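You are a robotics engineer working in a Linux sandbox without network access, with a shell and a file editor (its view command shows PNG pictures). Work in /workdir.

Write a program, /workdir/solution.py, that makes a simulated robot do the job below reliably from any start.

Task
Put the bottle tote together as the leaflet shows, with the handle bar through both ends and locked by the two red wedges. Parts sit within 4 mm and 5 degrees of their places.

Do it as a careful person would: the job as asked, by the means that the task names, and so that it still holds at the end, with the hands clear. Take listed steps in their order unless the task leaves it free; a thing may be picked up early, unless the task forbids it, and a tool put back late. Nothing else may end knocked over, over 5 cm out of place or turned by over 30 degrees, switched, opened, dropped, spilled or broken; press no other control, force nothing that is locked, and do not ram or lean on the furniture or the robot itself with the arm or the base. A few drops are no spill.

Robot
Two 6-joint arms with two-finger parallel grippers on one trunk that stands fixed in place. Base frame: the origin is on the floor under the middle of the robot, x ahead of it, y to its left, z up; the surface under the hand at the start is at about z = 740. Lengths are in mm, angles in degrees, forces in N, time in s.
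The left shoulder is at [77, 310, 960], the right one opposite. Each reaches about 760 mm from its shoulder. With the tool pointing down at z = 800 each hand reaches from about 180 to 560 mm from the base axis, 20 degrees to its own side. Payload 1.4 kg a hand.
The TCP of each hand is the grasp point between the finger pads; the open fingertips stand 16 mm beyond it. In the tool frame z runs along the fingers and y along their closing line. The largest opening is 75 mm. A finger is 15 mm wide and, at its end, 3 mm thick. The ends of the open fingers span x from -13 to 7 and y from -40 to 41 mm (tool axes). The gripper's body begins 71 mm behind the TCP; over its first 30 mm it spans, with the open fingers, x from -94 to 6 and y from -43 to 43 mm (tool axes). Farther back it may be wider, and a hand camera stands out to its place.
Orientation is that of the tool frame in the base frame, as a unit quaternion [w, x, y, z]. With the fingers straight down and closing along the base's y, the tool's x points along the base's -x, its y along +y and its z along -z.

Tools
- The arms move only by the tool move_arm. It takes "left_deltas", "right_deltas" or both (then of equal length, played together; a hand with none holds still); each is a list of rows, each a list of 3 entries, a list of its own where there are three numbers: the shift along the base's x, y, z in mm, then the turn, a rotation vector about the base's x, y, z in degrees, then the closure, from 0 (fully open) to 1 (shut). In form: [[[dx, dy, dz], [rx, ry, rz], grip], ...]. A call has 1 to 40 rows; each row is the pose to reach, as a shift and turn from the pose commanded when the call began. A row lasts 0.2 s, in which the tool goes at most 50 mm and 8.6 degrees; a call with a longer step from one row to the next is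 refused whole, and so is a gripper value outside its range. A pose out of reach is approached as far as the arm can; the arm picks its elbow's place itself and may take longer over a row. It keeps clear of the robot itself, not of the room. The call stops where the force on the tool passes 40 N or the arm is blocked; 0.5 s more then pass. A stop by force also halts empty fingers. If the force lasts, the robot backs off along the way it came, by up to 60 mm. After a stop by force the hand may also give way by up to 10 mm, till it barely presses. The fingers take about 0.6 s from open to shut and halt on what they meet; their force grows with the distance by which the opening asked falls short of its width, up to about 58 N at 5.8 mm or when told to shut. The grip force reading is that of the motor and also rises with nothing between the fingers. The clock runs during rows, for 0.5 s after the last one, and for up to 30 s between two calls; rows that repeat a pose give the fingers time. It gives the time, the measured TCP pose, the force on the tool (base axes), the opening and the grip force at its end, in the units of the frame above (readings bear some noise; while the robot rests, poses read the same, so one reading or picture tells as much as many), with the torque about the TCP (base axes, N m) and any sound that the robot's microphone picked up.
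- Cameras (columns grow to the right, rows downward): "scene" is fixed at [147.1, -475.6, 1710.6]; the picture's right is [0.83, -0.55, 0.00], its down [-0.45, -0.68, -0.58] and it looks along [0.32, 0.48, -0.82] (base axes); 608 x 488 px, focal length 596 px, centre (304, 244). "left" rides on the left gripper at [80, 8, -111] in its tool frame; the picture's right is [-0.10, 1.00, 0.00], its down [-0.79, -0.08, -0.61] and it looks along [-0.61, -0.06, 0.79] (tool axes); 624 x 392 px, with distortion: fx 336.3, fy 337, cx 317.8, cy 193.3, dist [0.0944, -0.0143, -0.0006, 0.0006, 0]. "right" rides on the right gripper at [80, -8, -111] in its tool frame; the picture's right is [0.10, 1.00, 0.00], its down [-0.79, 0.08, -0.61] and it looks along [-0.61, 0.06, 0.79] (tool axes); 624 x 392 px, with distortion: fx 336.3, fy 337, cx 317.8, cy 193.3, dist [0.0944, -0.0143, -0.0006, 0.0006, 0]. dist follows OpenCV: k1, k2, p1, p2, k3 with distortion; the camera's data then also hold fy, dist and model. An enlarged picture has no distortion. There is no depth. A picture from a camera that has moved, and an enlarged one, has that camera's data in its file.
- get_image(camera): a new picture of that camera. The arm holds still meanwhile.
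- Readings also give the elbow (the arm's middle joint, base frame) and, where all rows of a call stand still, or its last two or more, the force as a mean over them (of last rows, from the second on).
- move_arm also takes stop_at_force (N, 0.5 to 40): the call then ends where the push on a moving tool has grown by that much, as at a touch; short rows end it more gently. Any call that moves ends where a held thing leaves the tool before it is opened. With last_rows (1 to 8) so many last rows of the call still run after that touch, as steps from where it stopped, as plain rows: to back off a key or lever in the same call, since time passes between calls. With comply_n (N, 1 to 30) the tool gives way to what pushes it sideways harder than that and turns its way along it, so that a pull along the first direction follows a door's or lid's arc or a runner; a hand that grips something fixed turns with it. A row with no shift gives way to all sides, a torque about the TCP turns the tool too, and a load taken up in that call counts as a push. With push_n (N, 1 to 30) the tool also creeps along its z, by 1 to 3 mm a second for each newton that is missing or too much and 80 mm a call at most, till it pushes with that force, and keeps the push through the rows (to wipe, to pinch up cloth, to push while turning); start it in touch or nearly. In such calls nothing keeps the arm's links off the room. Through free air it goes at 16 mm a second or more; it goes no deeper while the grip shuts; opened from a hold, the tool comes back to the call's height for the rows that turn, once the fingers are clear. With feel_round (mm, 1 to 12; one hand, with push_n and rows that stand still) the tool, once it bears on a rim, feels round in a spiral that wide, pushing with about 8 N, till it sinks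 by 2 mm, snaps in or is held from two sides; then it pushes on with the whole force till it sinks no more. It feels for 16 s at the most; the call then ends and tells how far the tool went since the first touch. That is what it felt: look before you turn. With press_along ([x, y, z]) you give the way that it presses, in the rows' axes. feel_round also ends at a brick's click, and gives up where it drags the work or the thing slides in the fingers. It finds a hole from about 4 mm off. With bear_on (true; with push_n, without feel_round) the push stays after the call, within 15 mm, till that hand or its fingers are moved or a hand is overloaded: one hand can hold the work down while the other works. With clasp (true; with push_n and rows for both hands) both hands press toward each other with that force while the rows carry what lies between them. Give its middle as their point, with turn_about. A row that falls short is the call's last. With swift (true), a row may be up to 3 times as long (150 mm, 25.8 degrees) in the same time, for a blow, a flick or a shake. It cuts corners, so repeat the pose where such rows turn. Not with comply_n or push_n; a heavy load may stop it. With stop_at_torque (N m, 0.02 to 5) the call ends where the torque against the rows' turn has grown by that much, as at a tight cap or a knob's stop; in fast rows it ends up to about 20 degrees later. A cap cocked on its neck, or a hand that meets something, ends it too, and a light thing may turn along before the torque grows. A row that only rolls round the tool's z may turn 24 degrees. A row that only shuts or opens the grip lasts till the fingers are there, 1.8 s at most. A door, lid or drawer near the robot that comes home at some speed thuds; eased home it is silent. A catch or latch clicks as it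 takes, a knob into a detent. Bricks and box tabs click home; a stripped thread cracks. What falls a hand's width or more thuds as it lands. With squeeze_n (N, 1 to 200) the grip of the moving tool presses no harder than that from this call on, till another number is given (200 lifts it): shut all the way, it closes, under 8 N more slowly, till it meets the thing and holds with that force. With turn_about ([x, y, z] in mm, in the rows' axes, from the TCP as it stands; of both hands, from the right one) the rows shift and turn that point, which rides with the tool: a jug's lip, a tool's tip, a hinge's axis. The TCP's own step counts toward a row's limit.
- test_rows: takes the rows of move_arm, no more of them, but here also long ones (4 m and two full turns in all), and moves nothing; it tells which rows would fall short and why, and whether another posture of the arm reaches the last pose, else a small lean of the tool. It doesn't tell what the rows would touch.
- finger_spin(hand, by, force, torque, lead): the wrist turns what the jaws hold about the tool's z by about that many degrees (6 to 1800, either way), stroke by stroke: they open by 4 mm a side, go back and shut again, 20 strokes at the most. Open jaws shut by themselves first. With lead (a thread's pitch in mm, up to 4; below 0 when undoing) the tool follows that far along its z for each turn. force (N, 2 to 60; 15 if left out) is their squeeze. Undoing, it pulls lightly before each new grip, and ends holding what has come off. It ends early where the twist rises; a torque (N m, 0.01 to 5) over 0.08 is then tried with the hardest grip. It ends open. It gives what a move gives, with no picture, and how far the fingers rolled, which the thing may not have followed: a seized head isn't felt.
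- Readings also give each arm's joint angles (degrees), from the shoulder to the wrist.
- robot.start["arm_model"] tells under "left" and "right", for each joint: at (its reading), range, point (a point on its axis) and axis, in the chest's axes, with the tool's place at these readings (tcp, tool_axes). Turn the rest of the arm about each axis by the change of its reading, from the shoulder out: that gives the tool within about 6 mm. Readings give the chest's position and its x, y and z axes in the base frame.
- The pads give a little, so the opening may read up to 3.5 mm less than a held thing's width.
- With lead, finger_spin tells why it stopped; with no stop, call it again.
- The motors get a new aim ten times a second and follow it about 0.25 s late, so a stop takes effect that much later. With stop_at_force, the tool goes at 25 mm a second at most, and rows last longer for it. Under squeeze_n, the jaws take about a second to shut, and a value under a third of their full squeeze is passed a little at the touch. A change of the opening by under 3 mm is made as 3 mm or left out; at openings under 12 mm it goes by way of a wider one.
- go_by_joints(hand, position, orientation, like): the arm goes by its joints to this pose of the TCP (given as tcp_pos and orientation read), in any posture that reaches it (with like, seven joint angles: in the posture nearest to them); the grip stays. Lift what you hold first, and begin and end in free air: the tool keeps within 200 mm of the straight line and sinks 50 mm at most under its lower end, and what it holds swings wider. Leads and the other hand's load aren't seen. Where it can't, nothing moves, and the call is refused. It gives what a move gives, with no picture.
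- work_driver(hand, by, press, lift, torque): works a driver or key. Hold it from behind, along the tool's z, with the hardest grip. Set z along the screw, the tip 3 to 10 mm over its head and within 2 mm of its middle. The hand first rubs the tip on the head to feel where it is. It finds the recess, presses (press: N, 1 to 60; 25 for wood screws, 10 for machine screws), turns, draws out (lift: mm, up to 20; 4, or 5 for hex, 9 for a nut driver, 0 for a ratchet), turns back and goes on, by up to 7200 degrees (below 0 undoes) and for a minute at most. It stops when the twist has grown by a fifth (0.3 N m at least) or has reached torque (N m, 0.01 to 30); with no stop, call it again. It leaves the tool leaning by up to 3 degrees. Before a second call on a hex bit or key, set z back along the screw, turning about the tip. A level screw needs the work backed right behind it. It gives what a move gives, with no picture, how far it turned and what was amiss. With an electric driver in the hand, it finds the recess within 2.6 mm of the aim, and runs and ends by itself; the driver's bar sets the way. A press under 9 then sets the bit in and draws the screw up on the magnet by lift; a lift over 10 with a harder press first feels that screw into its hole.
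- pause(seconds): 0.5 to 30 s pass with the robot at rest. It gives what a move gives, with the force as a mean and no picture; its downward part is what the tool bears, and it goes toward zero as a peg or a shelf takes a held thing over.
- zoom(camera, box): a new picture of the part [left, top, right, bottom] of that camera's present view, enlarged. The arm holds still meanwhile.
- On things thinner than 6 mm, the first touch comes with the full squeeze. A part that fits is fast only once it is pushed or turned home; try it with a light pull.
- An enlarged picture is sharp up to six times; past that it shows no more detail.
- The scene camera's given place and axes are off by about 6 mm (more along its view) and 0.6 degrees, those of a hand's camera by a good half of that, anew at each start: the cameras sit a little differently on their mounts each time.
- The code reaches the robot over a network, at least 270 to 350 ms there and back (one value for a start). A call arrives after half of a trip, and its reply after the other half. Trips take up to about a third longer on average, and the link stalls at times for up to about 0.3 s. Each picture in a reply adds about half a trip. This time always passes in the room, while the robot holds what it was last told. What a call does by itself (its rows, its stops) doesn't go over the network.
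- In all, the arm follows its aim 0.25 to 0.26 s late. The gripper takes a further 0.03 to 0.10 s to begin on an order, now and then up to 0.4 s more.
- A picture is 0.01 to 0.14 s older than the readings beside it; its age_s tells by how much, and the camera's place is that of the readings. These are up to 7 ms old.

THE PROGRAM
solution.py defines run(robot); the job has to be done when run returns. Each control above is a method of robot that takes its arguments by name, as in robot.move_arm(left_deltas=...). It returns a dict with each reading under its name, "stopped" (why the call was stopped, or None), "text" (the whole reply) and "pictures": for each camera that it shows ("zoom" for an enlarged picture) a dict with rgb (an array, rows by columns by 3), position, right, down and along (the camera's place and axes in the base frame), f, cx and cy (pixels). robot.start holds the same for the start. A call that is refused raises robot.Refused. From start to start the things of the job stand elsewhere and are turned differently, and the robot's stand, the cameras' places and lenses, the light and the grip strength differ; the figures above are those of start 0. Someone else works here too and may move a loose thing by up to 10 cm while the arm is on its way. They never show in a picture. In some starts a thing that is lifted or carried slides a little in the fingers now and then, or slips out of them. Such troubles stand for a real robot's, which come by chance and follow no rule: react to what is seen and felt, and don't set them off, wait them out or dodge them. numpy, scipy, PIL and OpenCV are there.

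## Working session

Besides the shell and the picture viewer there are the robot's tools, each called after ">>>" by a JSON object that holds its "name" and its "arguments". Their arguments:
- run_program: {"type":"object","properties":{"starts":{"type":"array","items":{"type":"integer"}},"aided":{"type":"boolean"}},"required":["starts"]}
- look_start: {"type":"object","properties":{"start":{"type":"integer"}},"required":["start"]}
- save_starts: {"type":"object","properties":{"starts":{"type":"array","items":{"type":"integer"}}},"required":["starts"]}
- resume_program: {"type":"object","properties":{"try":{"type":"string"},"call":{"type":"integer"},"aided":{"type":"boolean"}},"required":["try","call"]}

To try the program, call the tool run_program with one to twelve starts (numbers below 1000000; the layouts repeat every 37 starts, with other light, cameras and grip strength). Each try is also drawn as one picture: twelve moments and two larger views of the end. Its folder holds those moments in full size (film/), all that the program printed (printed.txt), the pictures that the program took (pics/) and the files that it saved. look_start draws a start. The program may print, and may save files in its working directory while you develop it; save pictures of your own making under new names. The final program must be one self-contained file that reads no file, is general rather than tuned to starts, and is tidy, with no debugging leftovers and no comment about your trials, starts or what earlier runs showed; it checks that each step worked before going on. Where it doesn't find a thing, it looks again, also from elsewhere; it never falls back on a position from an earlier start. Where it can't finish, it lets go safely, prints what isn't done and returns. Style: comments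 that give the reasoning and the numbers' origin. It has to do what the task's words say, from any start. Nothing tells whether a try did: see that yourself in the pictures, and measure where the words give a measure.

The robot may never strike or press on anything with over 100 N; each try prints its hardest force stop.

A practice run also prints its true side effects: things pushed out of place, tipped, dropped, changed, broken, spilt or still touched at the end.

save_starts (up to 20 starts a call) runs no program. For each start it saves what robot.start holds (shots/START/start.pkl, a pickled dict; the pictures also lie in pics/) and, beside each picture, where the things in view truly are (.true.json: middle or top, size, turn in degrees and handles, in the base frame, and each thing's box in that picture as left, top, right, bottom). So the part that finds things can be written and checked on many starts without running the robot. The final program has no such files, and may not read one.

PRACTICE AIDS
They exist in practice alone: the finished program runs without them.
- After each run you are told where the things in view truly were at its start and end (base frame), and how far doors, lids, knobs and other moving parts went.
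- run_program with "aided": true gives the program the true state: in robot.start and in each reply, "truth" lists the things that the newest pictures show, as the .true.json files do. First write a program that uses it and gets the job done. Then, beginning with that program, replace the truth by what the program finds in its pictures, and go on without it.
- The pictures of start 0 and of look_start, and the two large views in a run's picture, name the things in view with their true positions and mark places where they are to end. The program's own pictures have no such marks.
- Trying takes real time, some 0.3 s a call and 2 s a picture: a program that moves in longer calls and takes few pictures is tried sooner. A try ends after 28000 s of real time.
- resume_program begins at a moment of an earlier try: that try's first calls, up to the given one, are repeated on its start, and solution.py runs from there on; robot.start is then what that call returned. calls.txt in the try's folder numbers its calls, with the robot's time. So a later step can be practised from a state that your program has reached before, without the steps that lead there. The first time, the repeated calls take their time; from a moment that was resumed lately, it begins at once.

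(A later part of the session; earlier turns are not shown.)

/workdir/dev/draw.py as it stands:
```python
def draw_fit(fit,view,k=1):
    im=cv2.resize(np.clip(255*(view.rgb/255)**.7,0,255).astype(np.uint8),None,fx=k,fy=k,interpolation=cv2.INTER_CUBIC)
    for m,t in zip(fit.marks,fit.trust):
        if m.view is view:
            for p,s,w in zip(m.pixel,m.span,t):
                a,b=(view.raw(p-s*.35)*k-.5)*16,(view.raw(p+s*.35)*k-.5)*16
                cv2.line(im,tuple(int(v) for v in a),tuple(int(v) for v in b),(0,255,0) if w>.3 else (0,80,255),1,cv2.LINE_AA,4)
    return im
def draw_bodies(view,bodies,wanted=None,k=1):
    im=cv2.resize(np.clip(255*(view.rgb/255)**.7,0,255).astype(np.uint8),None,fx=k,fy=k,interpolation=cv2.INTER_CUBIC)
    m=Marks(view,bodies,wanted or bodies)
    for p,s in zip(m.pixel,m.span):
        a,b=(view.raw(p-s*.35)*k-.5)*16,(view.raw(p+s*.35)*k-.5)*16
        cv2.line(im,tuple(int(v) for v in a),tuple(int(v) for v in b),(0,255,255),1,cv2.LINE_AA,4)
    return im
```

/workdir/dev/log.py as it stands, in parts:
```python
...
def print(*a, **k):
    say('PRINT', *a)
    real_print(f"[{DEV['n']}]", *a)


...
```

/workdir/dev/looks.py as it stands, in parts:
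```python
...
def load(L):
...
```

```bash
cd /workdir && cp -r src /tmp/src_017 && cp -r src /workdir/dev/src_017 && cat dev/log.py dev/summ.py dev/s2.sh dev/show.sh dev/resume.sh dev/replay.py dev/build.sh dev/fake.py; ls dev runs; df -h /workdir | tail -1
```

```text
# ======================= development logging =======================
import pickle, time, traceback, os
np.set_printoptions(precision=1, suppress=True, linewidth=200)
DEV = dict(n=0, clock=0, truth=[], replies=[], looks=0, draw=True, t0=time.time(), assembly=None)
import builtins
real_print = builtins.print
DEV['file'] = None
TRUE_NAMES = {END: "tote end", LONG: "long divider", SHORT: "short divider", RAIL: "side rail", BAR: "handle bar", WEDGE: "tusk wedge"}


def say(*a):
    real_print(f"[{DEV['n']:3d} {DEV['clock']:5.0f}s r{time.time() - DEV['t0']:5.0f}]", *a, flush=True, file=DEV['file'])


def print(*a, **k):
    say('PRINT', *a)
    real_print(f"[{DEV['n']}]", *a)


class Recorder:
    def __init__(self, robot):
        self.robot, self.start, self.Refused = robot, robot.start, robot.Refused
        self.note("start", {}, robot.start)

    def note(self, name, kw, r):
        DEV['clock'] = r.get('clock', DEV['clock'])
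        if r.get('truth'):
            DEV['truth'] = r['truth']
        slim = dict(r)
        slim['pictures'] = {k: dict(p, rgb=cv2.imencode('.png', p['rgb'])[1] if name == 'start' else None) for k, p in (r.get('pictures') or {}).items()}
        DEV['replies'].append((name, kw, slim))

    def __getattr__(self, name):
        def call(**kw):
            r = getattr(self.robot, name)(**kw)
            DEV['n'] += 1
            if len(DEV['replies']) > LIMIT:
                raise RuntimeError('call limit')
            self.note(name, kw, r)
            if r.get('stopped') or 'out of reach' in r['text'] or r.get('sound') or 'sound' in r['text']:
                say('  !!', r.get('stopped'), r['text'][:400].replace('\n', ' | '))
            return r
        return call


def overlay(fit, view):
    im = np.clip(255 * (view.rgb / 255) ** .7, 0, 255).astype(np.uint8)
    for m, t in zip(fit.marks, fit.trust):
        if m.view is view:
            for p, s, w in zip(m.pixel, m.span, t):
                a, b = (view.raw(p - s * .35) - .5) * 16, (view.raw(p + s * .35) - .5) * 16
                cv2.line(im, tuple(int(v) for v in a), tuple(int(v) for v in b), (0, 255, 0) if w > .3 else (0, 80, 255), 1, cv2.LINE_AA, 4)
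    return im


def save_fit(fit, name):
    if DEV['draw'] and fit.views:
        ims = [overlay(fit, v) for v in fit.views]
        ims = [cv2.resize(i, (int(i.shape[1] * 392 / i.shape[0]), 392)) if i.shape[0] != 392 else i for i in ims]
        cols = min(len(ims), 3)
        M = np.zeros((392 * ((len(ims) + cols - 1) // cols), 624 * cols, 3), np.uint8)
        for k, i in enumerate(ims):
            M[392 * (k // cols):392 * (k // cols + 1), 624 * (k % cols):624 * (k % cols) + min(i.shape[1], 624)] = i[:, :624]
        cv2.imwrite(name, M[..., ::-1], [cv2.IMWRITE_JPEG_QUALITY, 85])


def truth_of(part, a):
    things = DEV['truth']['things'] if isinstance(DEV['truth'], dict) else DEV['truth']
    if not things or part.solid not in TRUE_NAMES:
        return ''
    origin = inv(a.trunk.T)[:3, 3]
    origin = np.r_[min((475, 525), key=lambda v: abs(v - origin[0])), np.round(origin[1] / 50) * 50, 755]
    cands = [t for t in things if t['name'] == TRUE_NAMES[part.solid]]
    if not cands:
        return ''
    t = min(cands, key=lambda t: np.linalg.norm(np.array(t['centre']) - origin - part.centre))
    yaw = np.degrees(np.arctan2(part.T[1, 0], part.T[0, 0]))
    return f"ERR {part.centre - (np.array(t['centre']) - origin)} yaw {(yaw - t['yaw'] + 90) % 180 - 90:.1f} truetilt {t['tilt']}"


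def brief(T, c):
    return f"{c} yaw {np.degrees(np.arctan2(T[1, 0], T[0, 0])):.1f} up {np.degrees(T[:2, 2])}"


def wrap(cls, name, before=None, after=None):
    orig = getattr(cls, name)

    def f(self, *a, **k):
        if before:
            before(self, *a, **k)
        r = orig(self, *a, **k)
        if after:
            after(self, r, *a, **k)
        return r
    setattr(cls, name, f)


def after_look(self, fit, arms, around=None, sought=None):
    save_fit(fit, f"L{DEV['n']:03d}.jpg")
    text = ' '.join(f"{c.name[0]}:{fit.support(camera=c)[0]}/{fit.support(camera=c)[1]:.2f}" for c in dict.fromkeys(v.camera for v in fit.views))
    for part in (sought or {}):
        n, share = fit.support([part])
        text += f" | {part.name} {n}/{share:.2f} c{colour_share(part, fit.views, fit.bodies):.2f} {brief(part.T, part.centre)} sd{np.sqrt(np.diag(fit.doubt_of(part))).round(2).tolist()} {truth_of(part, self)}"
    say('   look', text)


def after_plan(self, p, job, parts, holder=None):
    g = p[0] if len(p) == 1 else p[1]
    a = g.action
    say(job.name, 'TAKE' if not holder else 'PUT' if len(p) == 1 else 'PASS', g.arm.side, a and a.part.name, 'cost %.1f act %.1f' % (g.cost, a.cost if a else 0),
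        'at', g.grasp[:3, 3].round(), 'z', g.grasp[:3, 2].round(2).tolist(), 'x', g.grasp[:3, 0].round(1), 'open', round(g.opening), 'back', g.back)


def after_survey(self, r):
    say('stand', inv(self.trunk.T)[:3, 3], 'floor', brief(self.floor.T, self.floor.T[:3, 3]))
    for arm in self.arms:
        say(arm.side, 'errors', arm.errors, 'tint', arm.camera.tint.round(2).tolist())
    for part in self.parts:
        say('  ', part.name, brief(part.T, part.centre), truth_of(part, self))


def after_measure(self, r, *a):
    say(f"     left {self.left:.1f} astray {self.astray:.1f} mates", *(f"{m.centre} {np.degrees(m.T[:2, 2])}" for m in self.mates or [self.assembly.floor]))


wrap(Bench, 'look', after=after_look)
wrap(Bench, 'survey', after=after_survey)
wrap(Bench, 'spot', after=lambda self, r, part, views: say('spot', part.name, r, len(views), brief(part.T, part.centre), truth_of(part, self)))
wrap(Bench, 'post_watcher', after=lambda self, r, *a: say('   watcher', r and r[0].camera.T[:3, 3]))
wrap(Assembly, 'plan', after=after_plan)
wrap(Assembly, 'close_in', after=lambda self, r, grip, *a: say('   gripped', round(grip.arm.opening, 1), 'of', round(grip.width, 1), 'lag', grip.arm.lag))
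wrap(Insertion, 'measure', after=after_measure)
wrap(Insertion, 'advance', after=lambda self, r, *to, **k: say(f'     advance {np.round(to, 1)} -> left {self.left:.1f} astray {self.astray:.1f}'))
wrap(Insertion, 'circle', after=lambda self, r, g: say(f'     advance circle -> left {self.left:.1f} astray {self.astray:.1f}'))
wrap(Bench, 'follow', after=lambda self, r, part, *a: r and say('   FOLLOWED', part.name, brief(part.T, part.centre), truth_of(part, self)))
wrap(Arm, 'distrust', after=lambda self, r, f: f and say('   distrust', self.side, f))
wrap(Assembly, '__init__', after=lambda self, r, *a: DEV.update(assembly=self))


def snapshot(a, *args):
    name = lambda p: p and p.name
    side = lambda f: f and f.side
    pickle.dump(dict(n=DEV['n'], start=DEV['start'], trunk=a.trunk.T, pivot=a.trunk.pivot, scene=a.scene.local, tint=a.scene.tint, floor=a.floor.T,
                     parts={p.name: (p.local, side(p.parent)) for p in a.parts}, lost=[p.name for p in a.parts if p.lost], jobs=[name(j.part) for j in a.jobs],
                     arms=[({k: v for k, v in vars(arm).items() if isinstance(v, (np.ndarray, float, int, bool, np.bool_))}, arm.camera.tint, name(arm.load)) for arm in a.arms]),
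                open(f"state_{DEV['n']:03d}.pkl", 'wb'))


def restore(a, state):
    named = {p.name: p for p in a.parts}
    a.trunk.pivot, a.scene.local, a.scene.tint, a.floor.T = state['pivot'], state['scene'], state['tint'], state['floor']
    for arm, (fields, tint, load) in zip(a.arms, state['arms']):
        vars(arm).update({k: v for k, v in fields.items() if k in vars(arm)}, lag=np.zeros(6))
        arm.camera.tint, arm.load = tint, named.get(load)
    a.stand_at(state['trunk'])
    for name, (local, side) in state['parts'].items():
        named[name].local, named[name].parent = local, next((arm for arm in a.arms if arm.side == side), None)
    for n in named:
        named[n].lost = n in state['lost']
    for job, n in zip(a.jobs, state['jobs']):
        job.part = named.get(n)


wrap(Assembly, 'plan', before=snapshot)
real_run = run
RESUME = None
LIMIT = 900


def run(robot):
    DEV['file'] = open('log.txt', 'w')
    try:
        recorder = Recorder(robot)
        DEV['start'] = DEV['replies'][0][2]
        if RESUME:
            state = pickle.load(open(RESUME, 'rb'))
            DEV['start'], DEV['n'] = state['start'], state['n']
            recorder.start = dict(state['start'], pictures={k: dict(p, rgb=cv2.imdecode(p['rgb'], 1)) for k, p in state['start']['pictures'].items()})
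            Bench.survey = lambda self: restore(self, state)
        real_run(recorder)
    except Exception:
        say(traceback.format_exc())
        real_print(DEV['n'], traceback.format_exc()[-300:])
    finally:
        pickle.dump(DEV['replies'], open('log.pkl', 'wb'))
    say('END')
"""One line per step of a logged run: calls used, misses, troubles."""
import re, sys
for run in sys.argv[1:]:
    print('==', run)
    lines = open(run.rstrip('/') + '/log.txt').read().splitlines()
    cur = None; out = []
    for l in lines:
        m = re.match(r'\[ *(\d+) +(\d+)s r *(\d+)\] (.*)', l)
        if not m:
            continue
        n, t, text = int(m[1]), int(m[2]), m[4]
        k = re.match(r'(.*?) (TAKE|PUT|PASS) (\w+) .*?cost ([\d.]+)', text)
        if k:
            cur = dict(n=n, text=f'{k[1]} {k[2]} {k[3][0]} c{k[4]}', adv=0, ex=[]); out.append(cur)
        elif text.startswith('END'):
            out.append(dict(n=n, text=f'END {t}s real {m[3]}', adv=0, ex=[]))
        elif cur is not None:
            if 'advance' in text: cur['adv'] += 1
            for key in ('PRINT', '!!', 'spot', 'FOLLOWED', 'distrust'):
                if key in text:
                    cur['ex'].append(f'{n}:' + re.sub(' +', ' ', text.strip())[:90 if key in ('PRINT', '!!') else 28])
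        elif 'spot' in text or 'PRINT' in text:
            print('  ', n, re.sub(' +', ' ', text)[:120])
    row = ''
    for a, b in zip(out, out[1:] + [out[-1]]):
        s = f"{a['n']} {a['text']}" + (f" adv{a['adv']}" if a['adv'] else '')
        if a['ex']: s += ' {' + '; '.join(a['ex'][:7]) + ('...' if len(a['ex']) > 7 else '') + '}'
        if 'TAKE' in s and row: print('  ', row); row = ''
        row += s + ' | '
    print('  ', row)
#!/bin/bash
# terse log: s2.sh RUN FROM TO
/workdir/dev/show.sh "$@" | sed -E 's/ truetilt/ tt/; s/ mates.*//; s/ c[01]\.[0-9]+ / /' | cut -c1-190 | awk '/advance|^[0-9]+ left /{printf "%s; ", $0; next} {print}' | sed -E 's/advance //g; s/-> left //g; s/astray /a/g; s/ look / /'
#!/bin/bash
# usage: show.sh run-folder [from call] [to call]
awk -v a=${2:-30} -v b=${3:-99999} '{ if (match($0,/^\[ *[0-9]+/)) n=substr($0,2,RLENGTH-1)+0; if (n>=a && n<=b) print }' $1/log.txt | sed -E 's/^\[ *([0-9]+) +[0-9]+s r *[0-9]+\]/\1/; s/ sd\[[^]]*\]//; s/ +/ /g; s/\[ /[/g' | cut -c1-230
#!/bin/bash
# usage: resume.sh runs/013_start0 101
cd /workdir; echo "RESUME = '/workdir/$1/state_$(printf %03d $2).pkl'" > /tmp/resume.py; dev/build.sh dev/log.py "${@:3}" /tmp/resume.py
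"""Replays a recorded try offline: from replay import *; R=Replay('runs/010_start0')"""
from lib import *
import os
from PIL import Image
class Done(BaseException): pass
class Replay:
    class Refused(Exception): pass
    def __init__(self,folder,stop=10**9):
        self.log=pickle.load(open(folder+'/log.pkl','rb')); self.k=0; self.stop=stop
        self.files=[f for f in sorted(glob.glob(folder+'/pics/*.png'),key=lambda f:int(os.path.basename(f).split('_')[0])) if not os.path.basename(f).startswith('000')]
        self.start=self.log[0][2]; self.p=0
        for p in self.start['pictures'].values(): p['rgb']=cv2.imdecode(p['rgb'],1)
    def __getattr__(self,name):
        def call(**kw):
            self.k+=1
            if self.k>self.stop or self.k>=len(self.log): raise Done()
            n,k0,r=self.log[self.k]
            if n!=name: print('DIVERGED',self.k,n,name); raise Done()
            r=dict(r); r['pictures']={c:dict(p) for c,p in r['pictures'].items()}
            for p in r['pictures'].values():
                p['rgb']=np.array(Image.open(self.files[self.p]).convert('RGB')); self.p+=1
            return r
        return call
def use_log():
    g=sys.modules['lib'].__dict__
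    exec(open('/workdir/dev/log.py').read(),g); g['DEV']['draw']=False
    return g
#!/bin/bash
# usage: build.sh extra files...
cd /workdir; cat src/[0-8]*.py "$@" > solution.py; python3 -m py_compile solution.py
from lib import *
class Fake:
    def __init__(self,s=0):
        self.start=pickle.load(open(f'/workdir/shots/{s}/start.pkl','rb')); self.st=dict(self.start); self.n=0; self.rows=0
        self.T={}
        for side in SHOULDERS:
            w,x,y,z=self.st[side+'_orientation']; self.T[side]=pose(self.st[side+'_tcp_pos'],Rotation.from_quat([x,y,z,w]).as_matrix())
        self.width={}
    def move_arm(self,**kw):
        self.n+=1
        for side in SHOULDERS:
            rows=kw.get(side+'_deltas')
            if rows:
                assert len(rows)<=40; self.rows+=len(rows)
                T=self.T[side]=moved(self.T[side],np.r_[rows[-1][0],rows[-1][1]]); x,y,z,w=Rotation.from_matrix(T[:3,:3]).as_quat()
                self.st.update({side+'_tcp_pos':T[:3,3],side+'_orientation':[w,x,y,z],side+'_opening':max(75*(1-rows[-1][2]),self.width.get(side,0))})
        return dict(self.st,stopped=None,text='')
Arm.GIVE=Arm.FRICTION=np.zeros(6)
class Blind(Assembly):
    def survey(self): pass
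    def look(self,arms,around=None,sought=None):
        for part in sought or {}:
            for job in self.jobs:
                if job.solid is part.solid and part.parent is None and np.linalg.norm(self.to_seat(part,job))<25:
                    part.T=moved(part.T,self.to_seat(part,job),part.centre)
    def shown(self,*a): return True
    def close_in(self,grip,*a):
        self.robot.width[grip.arm.side]=grip.width; super().close_in(grip,*a)
    def post_watcher(self,*a):
        if not self.watch: return []
        t=time.time(); r=super().post_watcher(*a); print('     watcher',r and r[0].camera.T[:3,3].round(),round(time.time()-t,1)); return r
    def plan(self,job,parts,holder=None):
        t=time.time(); p=super().plan(job,parts,holder)
        g=p[0] if len(p)==1 else p[1]; a=g.action
        print('  ',job.name,'take' if not holder else 'put ' if len(p)==1 else 'pass',g.arm.side,a and a.part.name,'cost %.1f act %.1f'%(g.cost,a.cost if a else 0),'at',g.grasp[:3,3].round(),'z',g.grasp[:3,2].round(2),'x',g.grasp[:3,0].round(1),'open',round(g.opening),'t %.1f'%(time.time()-t),flush=True)
        return p
def sim(x0,y0,rails={},err=0,watch=False):
    r=Fake(); a=Blind(r); a.watch=watch; a.stand_at(pose((-x0,-y0,-755)))
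    for arm in a.arms:
        arm.errors[:9]=err*RANDOM.normal(size=9)*Arm.SPREAD[:9]*[.5,.5,.5,1,1,1,.6,.2,.5]; arm.refresh()
    for p in a.parts:
        if p.name in rails: p.T=rails[p.name]@pose(-RAIL.centre)
    t=time.time(); print(x0,y0)
    try: a.assemble()
    except Trouble as e: print('TROUBLE',e)
    print('calls',r.n,'rows',r.rows,'time',round(time.time()-t))
if __name__=='__main__':
    sim(int(sys.argv[1]),int(sys.argv[2]),watch=len(sys.argv)>3)
dev:
build.sh
calib0.pkl
calib0.py
calib1.pkl
camdata.py
dims.py
draw.py
errfit.py
exp1.py
exp2.py
exp3.py
exp4.py
exp5.py
fake.py
hand1.pkl
harvest.py
kin.py
lagfit.py
lags.py
lib.py
log.py
looks.py
mont.py
rectify.py
replay.py
resume.sh
s2.sh
show.sh
src_017
summ.py
survey_only.py
t1.py
t10.py
t11.py
t12.py
t13.py
t14.py
t15.py
t16.py
t17.py
t18.py
t19.py
t2.py
t20.py
t21.py
t22.py
t23.py
t24.py
t25.py
t26.py
t3.py
t4.py
t5.py
t6.py
t7.py
t8.py
t9.py
views.py

runs:
002_start0
003_start0
004_start0
004_start1
004_start17
004_start3
004_start5
004_start7
005_start0
005_start16
005_start5
005_start7
006_start1
007_start1
008_start0
008_start5
008_start7
009_start0
010_start0
011_start1
011_start11
011_start15
011_start18
011_start2
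011_start3
012_start0
013_start0
014_start0
015_start0
016_start0
016_start2
016_start3
016_start5
017_start1
017_start10
017_start11
017_start13
017_start15
017_start17
017_start18
017_start3
017_start4
017_start6
017_start7
017_start9
/dev/vda        252G  5.0G   77G   7% /
```

```bash
cd /workdir && python3 dev/summ.py runs/017_start1 && dev/show.sh runs/017_start1 205 275
```

```text
== runs/017_start1
   26 spot rail 1 True 13 [-138.3 -306.8 -10. ] yaw -87.9 up [-57.3 -2.1] ERR [-0.3 0.2 0. ] yaw 0.1 truetilt 90
   26 end TAKE l c2.1 | 35 end PUT l c2.1 adv3 {50:distrust left 1.5; 55:distrust left 1.5} | 
   64 end TAKE l c2.0 | 73 end PUT l c1.9 adv3 | 
   97 long divider TAKE r c2.8 | 109 long divider PUT r c3.8 adv5 | 
   142 short divider TAKE l c1.9 | 151 short divider PUT l c2.0 adv8 | 
   193 rail TAKE r c2.7 {203:!! stopped in row 4 (right hand): the held thing left the tool; the commanded pose is now ; 203:PRINT the part slipped out of the fingers; 209:spot rail 2 True 3 [ -24.9 -} | 
   209 rail TAKE r c4.9 | 220 rail PUT r c5.9 adv4 {242:FOLLOWED far end [ -0. -92.8; 259:FOLLOWED far end [ -0.2 -94.; 261:spot rail 2 False 2 [69. 1.1; 267:spot rail 2 False 5 [69. 1.1; 275:spot rail 2 False 8 [69. 1.1; 283:spot rail 2 False 11 [69. 1.; 288:spot rail 2 False 13 [69. 1....} | 
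   301 rail TAKE r c6.0 | 312 rail PASS l c6.0 {317:distrust right 3.5} | 326 rail PUT l c5.6 adv169 {393:FOLLOWED near end [ 0.3 93.3; 416:FOLLOWED near end [ 0.2 93.5; 561:PRINT the rail doesn't go in} | 561 rail PUT l c7.0 adv106 {588:FOLLOWED near end [ 1.1 93.3; 720:PRINT the rail can't be made out in the hand} | 720 rail PUT l c6.1 adv121 {795:FOLLOWED near end [ 1.9 95.1; 809:FOLLOWED near end [ 1.6 94.1; 836:FOLLOWED near end [ 2.3 94.1; 853:FOLLOWED near end [ 2.1 92.9; 867:FOLLOWED near end [ 1.9 94.3; 876:FOLLOWED near end [ 2.5 92.6; 897:PRINT the rail can't be made out in the hand} | 897 rail PUT l c6.3 | 901 END 1796s real 2332 | 
205 look r:131/0.69
208 look l:117/0.75
209 spot rail 2 True 3 [-24.9 -279. 20. ] yaw -90.6 up [0.6 0. ] ERR [0.1 -0. -0. ] yaw 0.4 truetilt 0
209 rail TAKE right rail 2 cost 4.9 act 0.0 at [117. 0. 32.] z [-0.34, -0.0, -0.94] x [-0.9 0. 0.3] open 32 back 60.0
215 look r:181/0.99 s:134/0.88 | rail 2 61/1.00 c1.00 [-24.8 -279.2 20.1] yaw -90.6 up [0. 0.] ERR [0.2 -0.2 0.1] yaw 0.4 truetilt 0
219 gripped 9.3 of 10.0 lag [0. -0. -0.2 0.2 -0.1 -0. ]
220 rail PUT right rail 2 cost 5.9 act 0.0 at [117. 0. 32.] z [-0.34, 0.0, -0.94] x [-0.9 -0. 0.3] open 19 back 60.0
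223 watcher [-166.7 -2.6 283.5]
227 look r:179/0.85 l:330/0.73 s:185/0.79 | rail 2 66/0.41 c0.80 [65.5 -1.9 131. ] yaw -89.8 up [0.7 1.2] ERR [0.5 0.1 11. ] yaw 0.2 truetilt 1
227 left 55.4 astray 3.9 mates [0.6 93.6 103.5] [0. -0.2] [-0. -94.8 103.6] [0.2 -0.2]
228 advance [45] -> left 49.7 astray 1.2
231 look r:161/0.79 l:138/0.69 s:177/0.78 | rail 2 52/0.38 c0.86 [68.4 1.3 126.5] yaw -90.2 up [-0.4 -0.2] ERR [0.4 0.3 11.5] yaw -0.2 truetilt 1
234 look r:169/0.84 l:179/0.95 s:217/0.95 | rail 2 129/0.96 c0.86 [69. 0.3 115. ] yaw -90.3 up [-1.3 -0.1] ERR [1. -0.7 0. ] yaw -0.3 truetilt 1
234 left 37.3 astray 1.4 mates [0.6 93.9 103.5] [0. -0.2] [0.1 -94.5 103.6] [0. 0.1]
235 advance [25] -> left 21.8 astray 1.0
238 look r:175/0.83 l:171/0.97 s:209/0.96 | rail 2 128/0.98 c0.67 [67.8 0.1 99.8] yaw -90.3 up [0. 0.] ERR [0.8 -0.9 -0.2] yaw -0.3 truetilt 1
238 left 21.8 astray 1.0 mates [0.7 93.9 103.6] [0. -0.1] [0.1 -94.4 103.5] [-0.1 0.1]
239 advance [22 14] -> left 17.2 astray 1.1
242 FOLLOWED far end [-0. -92.8 103.7] yaw -0.1 up [-0.2 0.9] ERR [-0. 0.2 -0.3] yaw -0.1 truetilt 1
242 look r:157/0.80 l:164/0.95 s:199/0.93 | rail 2 112/0.95 c0.60 [68.7 0.3 94.1] yaw -90.0 up [-0.2 -0.4] ERR [0.7 -0.7 0.1] yaw -0.0 truetilt 1
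242 left 17.0 astray 0.8 mates [0.8 94.8 103.3] [0.1 0.4] [-0. -92.8 103.7] [-0.2 0.9]
243 advance [-3] -> left -0.2 astray 0.6
246 look r:154/0.87 l:160/0.96 s:197/0.93 | rail 2 102/0.96 c0.48 [69. 0.8 78. ] yaw -90.1 up [-0.2 -0.2] ERR [1. -0.2 0. ] yaw -0.1 truetilt 1
249 look r:154/0.87 l:159/0.95 s:197/0.93 | rail 2 103/0.95 c0.52 [69. 1.2 78.1] yaw -90.0 up [-0.2 -0.2] ERR [1. 0.2 0.1] yaw -0.0 truetilt 1
249 left 0.6 astray 1.1 mates [0.7 94.2 103.6] [-0. -0.3] [0. -93.2 103.5] [-0. 0.4]
255 look r:184/0.89 l:160/0.95 s:196/0.93 | rail 2 96/0.96 c0.48 [69. 1.1 78. ] yaw -90.0 up [-0.8 -0.4] ERR [1. 1.1 -0. ] yaw -0.0 truetilt 0
259 FOLLOWED far end [-0.2 -94.2 103.6] yaw 0.5 up [-0.1 -0. ] ERR [-0.2 -0.2 -0.4] yaw 0.5 truetilt 0
259 look r:163/0.85
261 spot rail 2 False 2 [69. 1.1 78. ] yaw -90.0 up [-0.8 -0.4] ERR [1. 1.1 -0. ] yaw -0.0 truetilt 0
263 look r:91/0.78
266 look l:79/0.64
267 spot rail 2 False 5 [69. 1.1 78. ] yaw -90.0 up [-0.8 -0.4] ERR [1. 1.1 -0. ] yaw -0.0 truetilt 0
271 look r:149/0.79
274 look l:142/0.72
275 spot rail 2 False 8 [69. 1.1 78. ] yaw -90.0 up [-0.8 -0.4] ERR [1. 1.1 -0. ] yaw -0.0 truetilt 0
```

```bash
cd /workdir && cat dev/harvest.py dev/looks.py dev/t26.py dev/lib.py dev/mont.py; ls runs/017_start1 | head -30; cat runs/017_start1/printed.txt | head -30
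```

```text
"""Replays a run and stores each look's views and poses, for work on the vision alone."""
from replay import *
run_=sys.argv[1]
R=Replay(run_)
out=[]
ol=Bench.look
NAMES={id(v):k for k,v in list(globals().items()) if isinstance(v,Solid)}
def look(self,arms,around=None,sought=None):
    f=ol(self,arms,around,sought)
    t=R.log[R.k][2].get('truth')
    n=len(f.views)
    out.append(dict(k=R.k,files=R.files[R.p-n:R.p],pics=[{k:v for k,v in w.picture.items() if k!='rgb'} for w in f.views],
        cams=[(w.camera.name,w.camera.T,w.camera.tint) for w in f.views],bodies=[(b.name,NAMES[id(b.solid)],b.T,b.parent and b.parent.side) for b in f.bodies],
        screens=[b.T for b in self.robot_bodies],sought=[b.name for b in (sought or {})],seated=[b.name for b in self.seated],truth=t,trunk=self.trunk.T))
    return f
Bench.look=look
try: run(R)
except Done: pass
print(run_,len(out),R.k)
pickle.dump(out,open(run_+'/looks.pkl','wb'))
from lib import *
from PIL import Image
ROBOT=[TRUNK]+(FINGERS+[PALM]+LIMBS)*2
def load(L):
    cams={}
    screens=[Body('r',s,T) for s,T in zip(ROBOT,L['screens'])]
    views=[]
    for f,p,(n,T,tint) in zip(L['files'],L['pics'],L['cams']):
        if n not in cams: cams[n]=Camera(n,T); cams[n].tint=tint
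        views.append(View(cams[n],dict(p,rgb=np.array(Image.open(f).convert('RGB'))),screens))
    bodies=[Body(n,globals()[s],T) for n,s,T,_ in L['bodies']]
    return cams,views,bodies
def all_looks(runs):
    for r in runs:
        for L in pickle.load(open(f'/workdir/runs/{r}/looks.pkl','rb')): yield r,L
from looks import *
run_,k=sys.argv[1],int(sys.argv[2])
L=next(L for r,L in all_looks([run_]) if L['k']==k)
cams,views,bodies=load(L)
part=next(b for b in bodies if b.name==L['sought'][0])
free={c:(doubt(3,.5) if n!='scene' else doubt(2,.2)) for n,c in cams.items()}
for b in bodies:
    if b.name in L['sought']: free[b]=doubt(4,3)
    elif b.name in L['seated']: free[b]=doubt(1.5,1)
    elif b.name=='floor': free[b]=doubt((.5,.5,.01),(.01,.01,.2))
for i in range(3): f=Fit(views,bodies,free,search=False)
things=L['truth']['things'] if isinstance(L['truth'],dict) else L['truth']
o=inv(L['trunk'])[:3,3]; o=np.r_[min((475,525),key=lambda v:abs(v-o[0])),np.round(o[1]/50)*50,755]
for b in free:
    if isinstance(b,Body): print(b.name,b.centre,np.degrees(b.T[:2,2]),np.sqrt(np.diag(f.doubt_of(b))))
for t in things:
    if np.linalg.norm((np.array(t['centre'])-o)[:2])<260: print(t['name'],np.array(t['centre'])-o,t['yaw'],t['tilt'],t.get('size'))
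g={}; exec(open('dev/log.py').read().split('def overlay')[1].split('def truth_of')[0].join(['def overlay','']),globals()); DEV=dict(draw=True); save_fit(f,'/tmp/o.jpg')
import glob,pickle,time,sys
for _f in sorted(glob.glob('/workdir/src/[1-8]*.py')): exec(compile(open(_f).read(),_f,'exec'))
from mont import mont
np.set_printoptions(precision=2,suppress=True,linewidth=170)
def campose(P): return pose(P['position'],Rotation.from_matrix(np.array([P['right'],P['down'],P['along']]).T).as_matrix())
exec(open('/workdir/dev/draw.py').read())
import sys,glob
from PIL import Image,ImageDraw
def mont(files,out,cols=3,scale=1.0):
    ims=[Image.open(f).convert('RGB') if isinstance(f,str) else Image.fromarray(f) for f in files]
    w=int(max(i.width for i in ims)*scale);h=int(max(i.height for i in ims)*scale)
    M=Image.new('RGB',(w*cols,h*((len(ims)+cols-1)//cols)))
    for k,im in enumerate(ims):
        if scale!=1: im=im.resize((int(im.width*scale),int(im.height*scale)),Image.LANCZOS)
        if isinstance(files[k],str): ImageDraw.Draw(im).text((3,3),files[k].split('/')[-1],fill=(255,255,0))
        M.paste(im,(w*(k%cols),h*(k//cols)))
    M.save(out)
if __name__=='__main__':
    mont(sys.argv[4:],sys.argv[1],int(sys.argv[2]),float(sys.argv[3]))
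L003.jpg
L005.jpg
L007.jpg
L009.jpg
L011.jpg
L014.jpg
L016.jpg
L018.jpg
L020.jpg
L022.jpg
L030.jpg
L042.jpg
L047.jpg
L052.jpg
L057.jpg
L064.jpg
L068.jpg
L079.jpg
L083.jpg
L087.jpg
L091.jpg
L097.jpg
L103.jpg
L116.jpg
L120.jpg
L124.jpg
L129.jpg
L133.jpg
L142.jpg
L146.jpg
[203] the part slipped out of the fingers
[561] the rail doesn't go in
[720] the rail can't be made out in the hand
[897] the rail can't be made out in the hand
901 ~~~~~^^^^^^^^^^^^
  File "solution.py", line 1519, in picture
    picture = self.robot.get_image(camera=camera.name)["pictures"][camera.name]
              ~~~~~~~~~~~~~~~~~~~~^^^^^^^^^^^^^^^^^^^^
  File "solution.py", line 2145, in call
    raise RuntimeError('call limit')
RuntimeError: call limit
```

```bash
cd /workdir && sed -i "s#glob.glob('/workdir/src/\[1-8\]\*.py')#glob.glob(__import__('os').environ.get('SRC','/workdir/src')+'/[1-8]*.py')#" dev/lib.py && head -3 dev/lib.py && (export SRC=/workdir/dev/src_017 OMP_NUM_THREADS=1 OPENBLAS_NUM_THREADS=1; nohup sh -c 'for s in 1 4 10 13 15 17 18 6 9 3 7 11; do python3 dev/harvest.py runs/017_start$s; done' > /tmp/harvest.log 2>&1 &) ; echo started
```

```text
import glob,pickle,time,sys
for _f in sorted(glob.glob(__import__('os').environ.get('SRC','/workdir/src')+'/[1-8]*.py')): exec(compile(open(_f).read(),_f,'exec'))
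from mont import mont
started
```

View /workdir/runs/017_start1/L255.jpg

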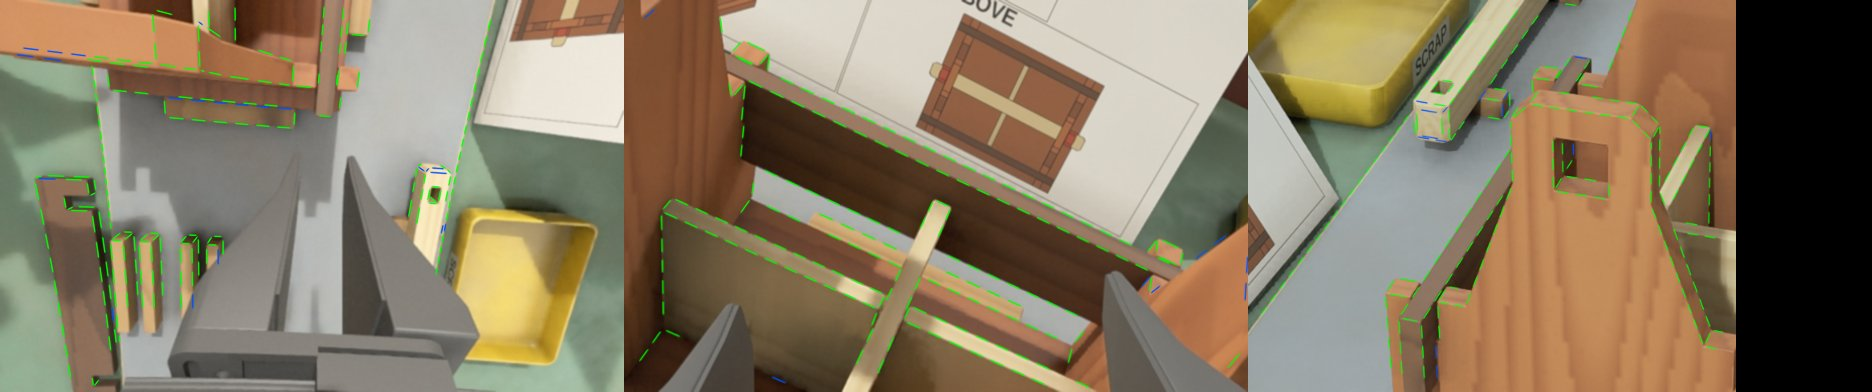

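```bash
cd /workdir && python3 dev/summ.py runs/017_start13 runs/017_start15 | cut -c1-700; dev/show.sh runs/017_start15 0 45 | head -50
```

```text
== runs/017_start13
   28 end TAKE l c1.9 | 37 end PUT l c1.9 adv4 | 
   66 end TAKE l c2.0 | 75 end PUT l c1.9 adv4 | 
   100 long divider TAKE r c3.3 | 110 long divider PUT r c9.7 adv4 {123:FOLLOWED near end [ 0.7 -94.; 145:spot long divider True 3 [ 0} | 
   145 short divider TAKE l c1.9 | 154 short divider PUT l c1.9 adv7 | 
   195 rail TAKE l c4.0 | 205 rail PUT l c4.4 adv46 {232:FOLLOWED near end [ 0.7 -107; 237:FOLLOWED near end [ 0.7 -115; 242:FOLLOWED near end [ 1.1 -118; 252:FOLLOWED near end [ 1.1 -116; 261:FOLLOWED near end [ 1.1 -116; 270:FOLLOWED near end [ 1.1 -118; 279:FOLLOWED near end [ 1.2 -120...} | 
   328 end TAKE l c2.2 {337:PRINT the near end isn't where it was; 346:spot near end True 3 [ 6. -1} | 
   346 end TAKE r c4.5 | 356 end PUT r c2.0 adv3 | 
   375 rail TAKE r c6.1 {378:distrust right 3.5} | 383 rail PUT r c5.4 adv6 {423:PRINT there is no grasp that gets the rail to its place; 423:PRINT there is no grasp that gets the rail to its place; 423:PRINT there is no grasp that gets the rail to its place; 423:PRINT there is no grasp that gets the rail to its place; 423:PRINT there is no grasp that gets the rail to its place; 423:PRINT there is no grasp that gets the rail to its place; 423:PRINT there is no grasp that gets the rail to its place...} | 425 END 972s real 1473 | 
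== runs/017_start15
   26 spot rail 1 True 13 [ 9.9 -148. 20.2] yaw 173.3 up [ 0. -0.2] ERR [-0.1 0. 0.2] yaw 0.3 truetilt 0
   26 spot rail 2 True 13 [ 91.2 -305.3 19.9] yaw -95.6 up [-0.4 -0. ] ERR [ 0.2 -0.3 -0.1] yaw 0.4 truetilt 0
   26 end TAKE l c2.1 | 35 end PUT l c2.1 adv4 | 
   60 end TAKE l c2.0 | 69 end PUT l c1.9 adv6 | 
   96 long divider TAKE r c3.2 | 107 long divider PUT r c4.7 adv5 {117:FOLLOWED far end [ 1.6 -95.4} | 
   135 short divider TAKE l c1.9 | 145 short divider PUT l c2.0 adv6 | 
   185 rail TAKE l c5.5 | 194 rail PUT l c5.4 adv5 | 
   234 rail TAKE r c2.3 {245:PRINT the fingers shut to 0 mm on a width of 10 mm} | 
   245 rail TAKE r c2.9 {248:PRINT the rail 2 isn't where it was; 252:spot rail 2 True 2 [ 89.5 -3} | 
   252 rail TAKE r c16.1 {264:PRINT the fingers shut to 0 mm on a width of 10 mm} | 
   264 rail TAKE r c16.1 {276:PRINT the fingers shut to 0 mm on a width of 10 mm} | 
   276 rail TAKE r c16.1 {287:PRINT the fingers shut to 0 mm on a width of 10 mm} | 
   287 rail TAKE r c16.1 {299:PRINT the fingers shut to 0 mm on a width of 10 mm} | 
   299 rail TAKE r c16.1 {311:PRINT the fingers shut to 0 mm on a width of 10 mm} | 
   311 rail TAKE r c16.1 {322:PRINT the fingers shut to 0 mm on a width of 10 mm} | 
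   322 rail TAKE r c16.1 {333:PRINT the fingers shut to 0 mm on a width of 10 mm} | 
   333 rail TAKE r c16.1 {345:PRINT the fingers shut to 0 mm on a width of 10 mm} | 
   345 rail TAKE r c16.1 {356:PRINT the fingers shut to 0 mm on a width of 10 mm} | 
   356 rail TAKE r c16.1 {368:PRINT the fingers shut to 0 mm on a width of 10 mm} | 
   368 rail TAKE r c16.1 {379:PRINT the fingers shut to 0 mm on a width of 10 mm} | 
   379 rail TAKE r c16.1 {390:PRINT the fingers shut to 0 mm on a width of 10 mm; 390:PRINT the rail couldn't be put in} | 391 END 1014s real 1435 | 
3 look l:131/0.87
5 look l:151/0.85
7 look l:110/0.64
9 look l:126/0.77
11 look l:114/0.63
14 look r:170/0.53
16 look r:108/0.49
18 look r:129/0.81
20 look r:129/0.70
22 look r:144/0.76
26 spot rail 1 True 13 [9.9 -148. 20.2] yaw 173.3 up [0. -0.2] ERR [-0.1 0. 0.2] yaw 0.3 truetilt 0
26 spot rail 2 True 13 [91.2 -305.3 19.9] yaw -95.6 up [-0.4 -0. ] ERR [0.2 -0.3 -0.1] yaw 0.4 truetilt 0
26 stand [473. -0.2 755.1] floor [0. -0.1 -0. ] yaw 0.0 up [-0. -0.]
26 left errors [0.2 -0.2 0. -0.5 0.5 1.4 -6.6 -3.6 -0.9 -4. 2. -1.3 -0. -0. -0. 0. -0. -0. 0. 0. 0. ] tint [-0.0, 0.01]
26 right errors [1. -0.1 0.1 -3.3 -2.5 1.3 -12.5 -1.8 1.5 -0.4 -0.1 2. 0.3 0.4 0. 0. -0. 0. 0. 0. -0. ] tint [0.05, -0.01]
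26 far end [-15. 255.1 93.7] yaw 0.1 up [-0. -0.] ERR [-0. 0.1 -0.3] yaw 0.1 truetilt 0
26 near end [-15. 320. 93.5] yaw 0.0 up [0. 0.1] ERR [0. 0. -0.5] yaw 0.0 truetilt 0
26 long divider [30. -280. 38.1] yaw -90.0 up [0. 0.] ERR [-0. -0. 0.1] yaw -0.0 truetilt 0
26 short divider [-24.9 190.1 34.1] yaw -0.1 up [-0.1 -0.3] ERR [0.1 0.1 0.1] yaw -0.1 truetilt 0
26 rail 1 [9.9 -148. 20.2] yaw 173.3 up [0. -0.2] ERR [-0.1 0. 0.2] yaw 0.3 truetilt 0
26 rail 2 [91.2 -305.3 19.9] yaw -95.6 up [-0.4 -0. ] ERR [0.2 -0.3 -0.1] yaw 0.4 truetilt 0
26 bar [165.1 -279.9 23. ] yaw -90.0 up [-0.8 0. ] ERR [0.1 0.1 0. ] yaw 0.0 truetilt 0
26 wedge 1 [-69.9 385.3 35. ] yaw 0.0 up [-0.1 -0.5] ERR [0.1 0.3 -0. ] yaw 0.0 truetilt 0
26 wedge 2 [0. 385. 35.] yaw 0.0 up [0. 0.] ERR [70. 0. 0.] yaw 0.0 truetilt 0
26 end TAKE left far end cost 2.1 act 0.0 at [-19. 0. 150.] z [0.87, 0.0, -0.5] x [-0.5 0. -0.9] open 34 back 60.0
29 look l:74/0.99 s:182/0.92 | far end 106/0.96 c1.00 [-15. 255. 93.7] yaw 0.1 up [0. 0.1] ERR [-0. -0. -0.3] yaw 0.1 truetilt 0
34 gripped 11.7 of 12.0 lag [-0.1 -0.1 0. 0.2 0.1 -0.1]
35 end PUT left far end cost 2.1 act 0.0 at [-19. 0. 150.] z [0.87, -0.0, -0.5] x [-0.5 -0. -0.9] open 29 back 60.0
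37 watcher [30.4 -261.6 331.8]
41 look l:12/0.86 r:375/0.96 s:182/0.93 | far end 202/0.96 c0.98 [1.3 -91.4 133.1] yaw -0.0 up [-0.1 -1.3] ERR [0.3 -0.4 0.1] yaw -0.0 truetilt 1
41 left 30.0 astray 4.9 mates [0. -0.1 9. ] [-0. -0.]
42 advance [13] -> left 13.3 astray 3.1
45 look l:11/0.50 r:186/0.98 s:158/0.95 | far end 182/0.94 c0.97 [-0.6 -95. 116.4] yaw -0.1 up [-0.1 0.5] ERR [-0.6 -0. -0.6] yaw -0.1 truetilt 1
45 left 13.1 astray 1.9 mates [0. -0.1 9. ] [-0. -0.]
```

```bash
cd /workdir && dev/show.sh runs/017_start15 228 266; python3 - <<'E'
import pickle
L=pickle.load(open('runs/017_start15/log.pkl','rb'))
for k in range(228,254):
    n,kw,r=L[k]
    t=r.get('truth'); 
    t=[ (x['centre'],x['yaw'],x['tilt']) for x in (t['things'] if isinstance(t,dict) else t or []) if x['name']=='side rail']
    print(k,n,[ (s,len(kw[s+'_deltas'])) for s in('left','right') if s+'_deltas' in kw], r.get('right_tcp_pos'),r.get('right_opening'),t)
E
```

```text
234 look l:159/0.86 r:176/0.98 s:230/0.98 | rail 1 142/0.99 c0.87 [68.6 -0.6 78.1] yaw 90.2 up [-0.5 -0.1] ERR [0.6 0.4 0.1] yaw 0.2 truetilt 0
234 rail TAKE right rail 2 cost 2.3 act 0.0 at [-16. 0. 38.] z [-0.5, -0.0, -0.87] x [0.9 0. -0.5] open 32 back 45.0
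237 look r:99/0.41 | rail 2 37/1.00 c0.97 [94.7 -306.2 19.8] yaw -96.1 up [0.1 -0.6] ERR [3.7 -1.2 -0.2] yaw -0.1 truetilt 0
245 PRINT the fingers shut to 0 mm on a width of 10 mm
245 rail TAKE right rail 2 cost 2.9 act 1.0 at [-16. 0. 35.] z [-0.5, -0.0, -0.87] x [0.9 0. -0.5] open 32 back 60.0
247 look r:194/0.83 | rail 2 3/0.08 c0.86 [95.5 -306.3 19.8] yaw -96.4 up [0.3 -0.6] ERR [6.5 -3.3 14.8] yaw 1.6 truetilt 90
248 look r:194/0.84 | rail 2 2/0.06 c0.86 [95.2 -306.5 19.9] yaw -96.8 up [0.1 -0.8] ERR [6.2 -3.5 14.9] yaw 1.2 truetilt 90
248 PRINT the rail 2 isn't where it was
250 look r:110/0.87
252 spot rail 2 True 2 [89.5 -303. 5.2] yaw 81.8 up [-56.7 8.1] ERR [0.5 -0. 0.2] yaw -0.2 truetilt 90
252 rail TAKE right rail 2 cost 16.1 act 5.0 at [-86. 0. 48.] z [0.0, 0.0, -1.0] x [-1. 0. -0.] open 21 back 60.0
256 look r:170/0.68 s:114/0.77 | rail 2 141/0.97 c1.00 [89.6 -302.7 4.7] yaw 81.8 up [-56.7 8.2] ERR [0.6 0.3 -0.3] yaw -0.2 truetilt 90
264 PRINT the fingers shut to 0 mm on a width of 10 mm
264 rail TAKE right rail 2 cost 16.1 act 5.0 at [-86. 0. 48.] z [0.0, 0.0, -1.0] x [-1. 0. -0.] open 21 back 60.0
228 move_arm [('left', 2)] [333.4, 2.7, 982.0] 75.0 [([543.0, -1.0, 834.0], -90.0, 1), ([566.0, -305.0, 775.0], 84.0, 0)]
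229 move_arm [('left', 2)] [333.4, 2.7, 982.0] 75.0 [([543.0, -1.0, 833.0], -90.0, 0), ([566.0, -305.0, 775.0], 84.0, 0)]
230 move_arm [('left', 9)] [333.4, 2.7, 982.0] 75.0 [([543.0, -1.0, 833.0], -90.0, 0), ([566.0, -305.0, 775.0], 84.0, 0)]
231 zoom [] None None [([543.0, -1.0, 833.0], -90.0, 0), ([566.0, -305.0, 775.0], 84.0, 0)]
232 get_image [] None None [([543.0, -1.0, 833.0], -90.0, 0), ([566.0, -305.0, 775.0], 84.0, 0)]
233 zoom [] None None [([543.0, -1.0, 833.0], -90.0, 0), ([566.0, -305.0, 775.0], 84.0, 0)]
234 zoom [] None None [([543.0, -1.0, 833.0], -90.0, 0), ([566.0, -305.0, 775.0], 84.0, 0)]
235 move_arm [('left', 37)] [333.3, 2.8, 982.0] 75.0 [([543.0, -1.0, 833.0], -90.0, 0), ([566.0, -305.0, 775.0], 84.0, 0)]
236 move_arm [('right', 38)] [569.4, -312.3, 836.8] 31.8 [([543.0, -1.0, 833.0], -90.0, 0), ([566.0, -305.0, 775.0], 84.0, 0)]
237 zoom [] None None [([543.0, -1.0, 833.0], -90.0, 0), ([566.0, -305.0, 775.0], 84.0, 0)]
238 move_arm [('right', 3)] [576.1, -308.4, 829.7] 31.8 [([543.0, -1.0, 833.0], -90.0, 0), ([566.0, -305.0, 775.0], 84.0, 0)]
239 move_arm [('right', 5)] [572.3, -294.9, 808.9] 31.8 [([543.0, -1.0, 833.0], -90.0, 0), ([552.0, -303.0, 772.0], 84.0, 46)]
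240 move_arm [('right', 3)] [571.8, -289.4, 788.4] 31.8 [([543.0, -1.0, 833.0], -90.0, 0), ([564.0, -303.0, 760.0], 82.0, 90)]
241 move_arm [('right', 2)] [573.2, -289.7, 791.2] 31.8 [([543.0, -1.0, 833.0], -90.0, 0), ([564.0, -303.0, 760.0], 82.0, 90)]
242 move_arm [('right', 3)] [573.3, -289.4, 792.0] 0.0 [([543.0, -1.0, 833.0], -90.0, 0), ([564.0, -303.0, 760.0], 82.0, 90)]
243 move_arm [('right', 2)] [573.9, -289.1, 792.1] 0.0 [([543.0, -1.0, 833.0], -90.0, 0), ([564.0, -303.0, 760.0], 82.0, 90)]
244 move_arm [('right', 2)] [574.4, -289.5, 793.0] 31.9 [([543.0, -1.0, 833.0], -90.0, 0), ([564.0, -303.0, 760.0], 82.0, 90)]
245 move_arm [('right', 5)] [572.4, -304.7, 814.9] 31.9 [([543.0, -1.0, 833.0], -90.0, 0), ([564.0, -303.0, 760.0], 82.0, 90)]
246 move_arm [('right', 18)] [562.6, -318.7, 841.1] 31.9 [([543.0, -1.0, 833.0], -90.0, 0), ([564.0, -303.0, 760.0], 82.0, 90)]
247 zoom [] None None [([543.0, -1.0, 833.0], -90.0, 0), ([564.0, -303.0, 760.0], 82.0, 90)]
248 zoom [] None None [([543.0, -1.0, 833.0], -90.0, 0), ([564.0, -303.0, 760.0], 82.0, 90)]
249 move_arm [('right', 34)] [514.8, -288.0, 994.0] 74.8 [([543.0, -1.0, 833.0], -90.0, 0), ([564.0, -303.0, 760.0], 82.0, 90)]
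250 get_image [] None None [([543.0, -1.0, 833.0], -90.0, 0), ([564.0, -303.0, 760.0], 82.0, 90)]
251 move_arm [('right', 18)] [183.1, -530.5, 1038.9] 74.8 [([543.0, -1.0, 833.0], -90.0, 0), ([564.0, -303.0, 760.0], 82.0, 90)]
252 zoom [] None None [([543.0, -1.0, 833.0], -90.0, 0), ([564.0, -303.0, 760.0], 82.0, 90)]
253 move_arm [('right', 27)] [487.4, -376.4, 808.2] 20.8 [([543.0, -1.0, 833.0], -90.0, 0), ([564.0, -303.0, 760.0], 82.0, 90)]
```

```bash
cd /workdir && ls runs/017_start15/L2[3-5]* && python3 dev/mont.py /tmp/m.jpg 1 0.9 $(ls runs/017_start15/L2[3-5]*.jpg | head -4)
```

```text
runs/017_start15/L234.jpg
runs/017_start15/L237.jpg
runs/017_start15/L247.jpg
runs/017_start15/L248.jpg
runs/017_start15/L250.jpg
runs/017_start15/L256.jpg
```

View /tmp/m.jpg

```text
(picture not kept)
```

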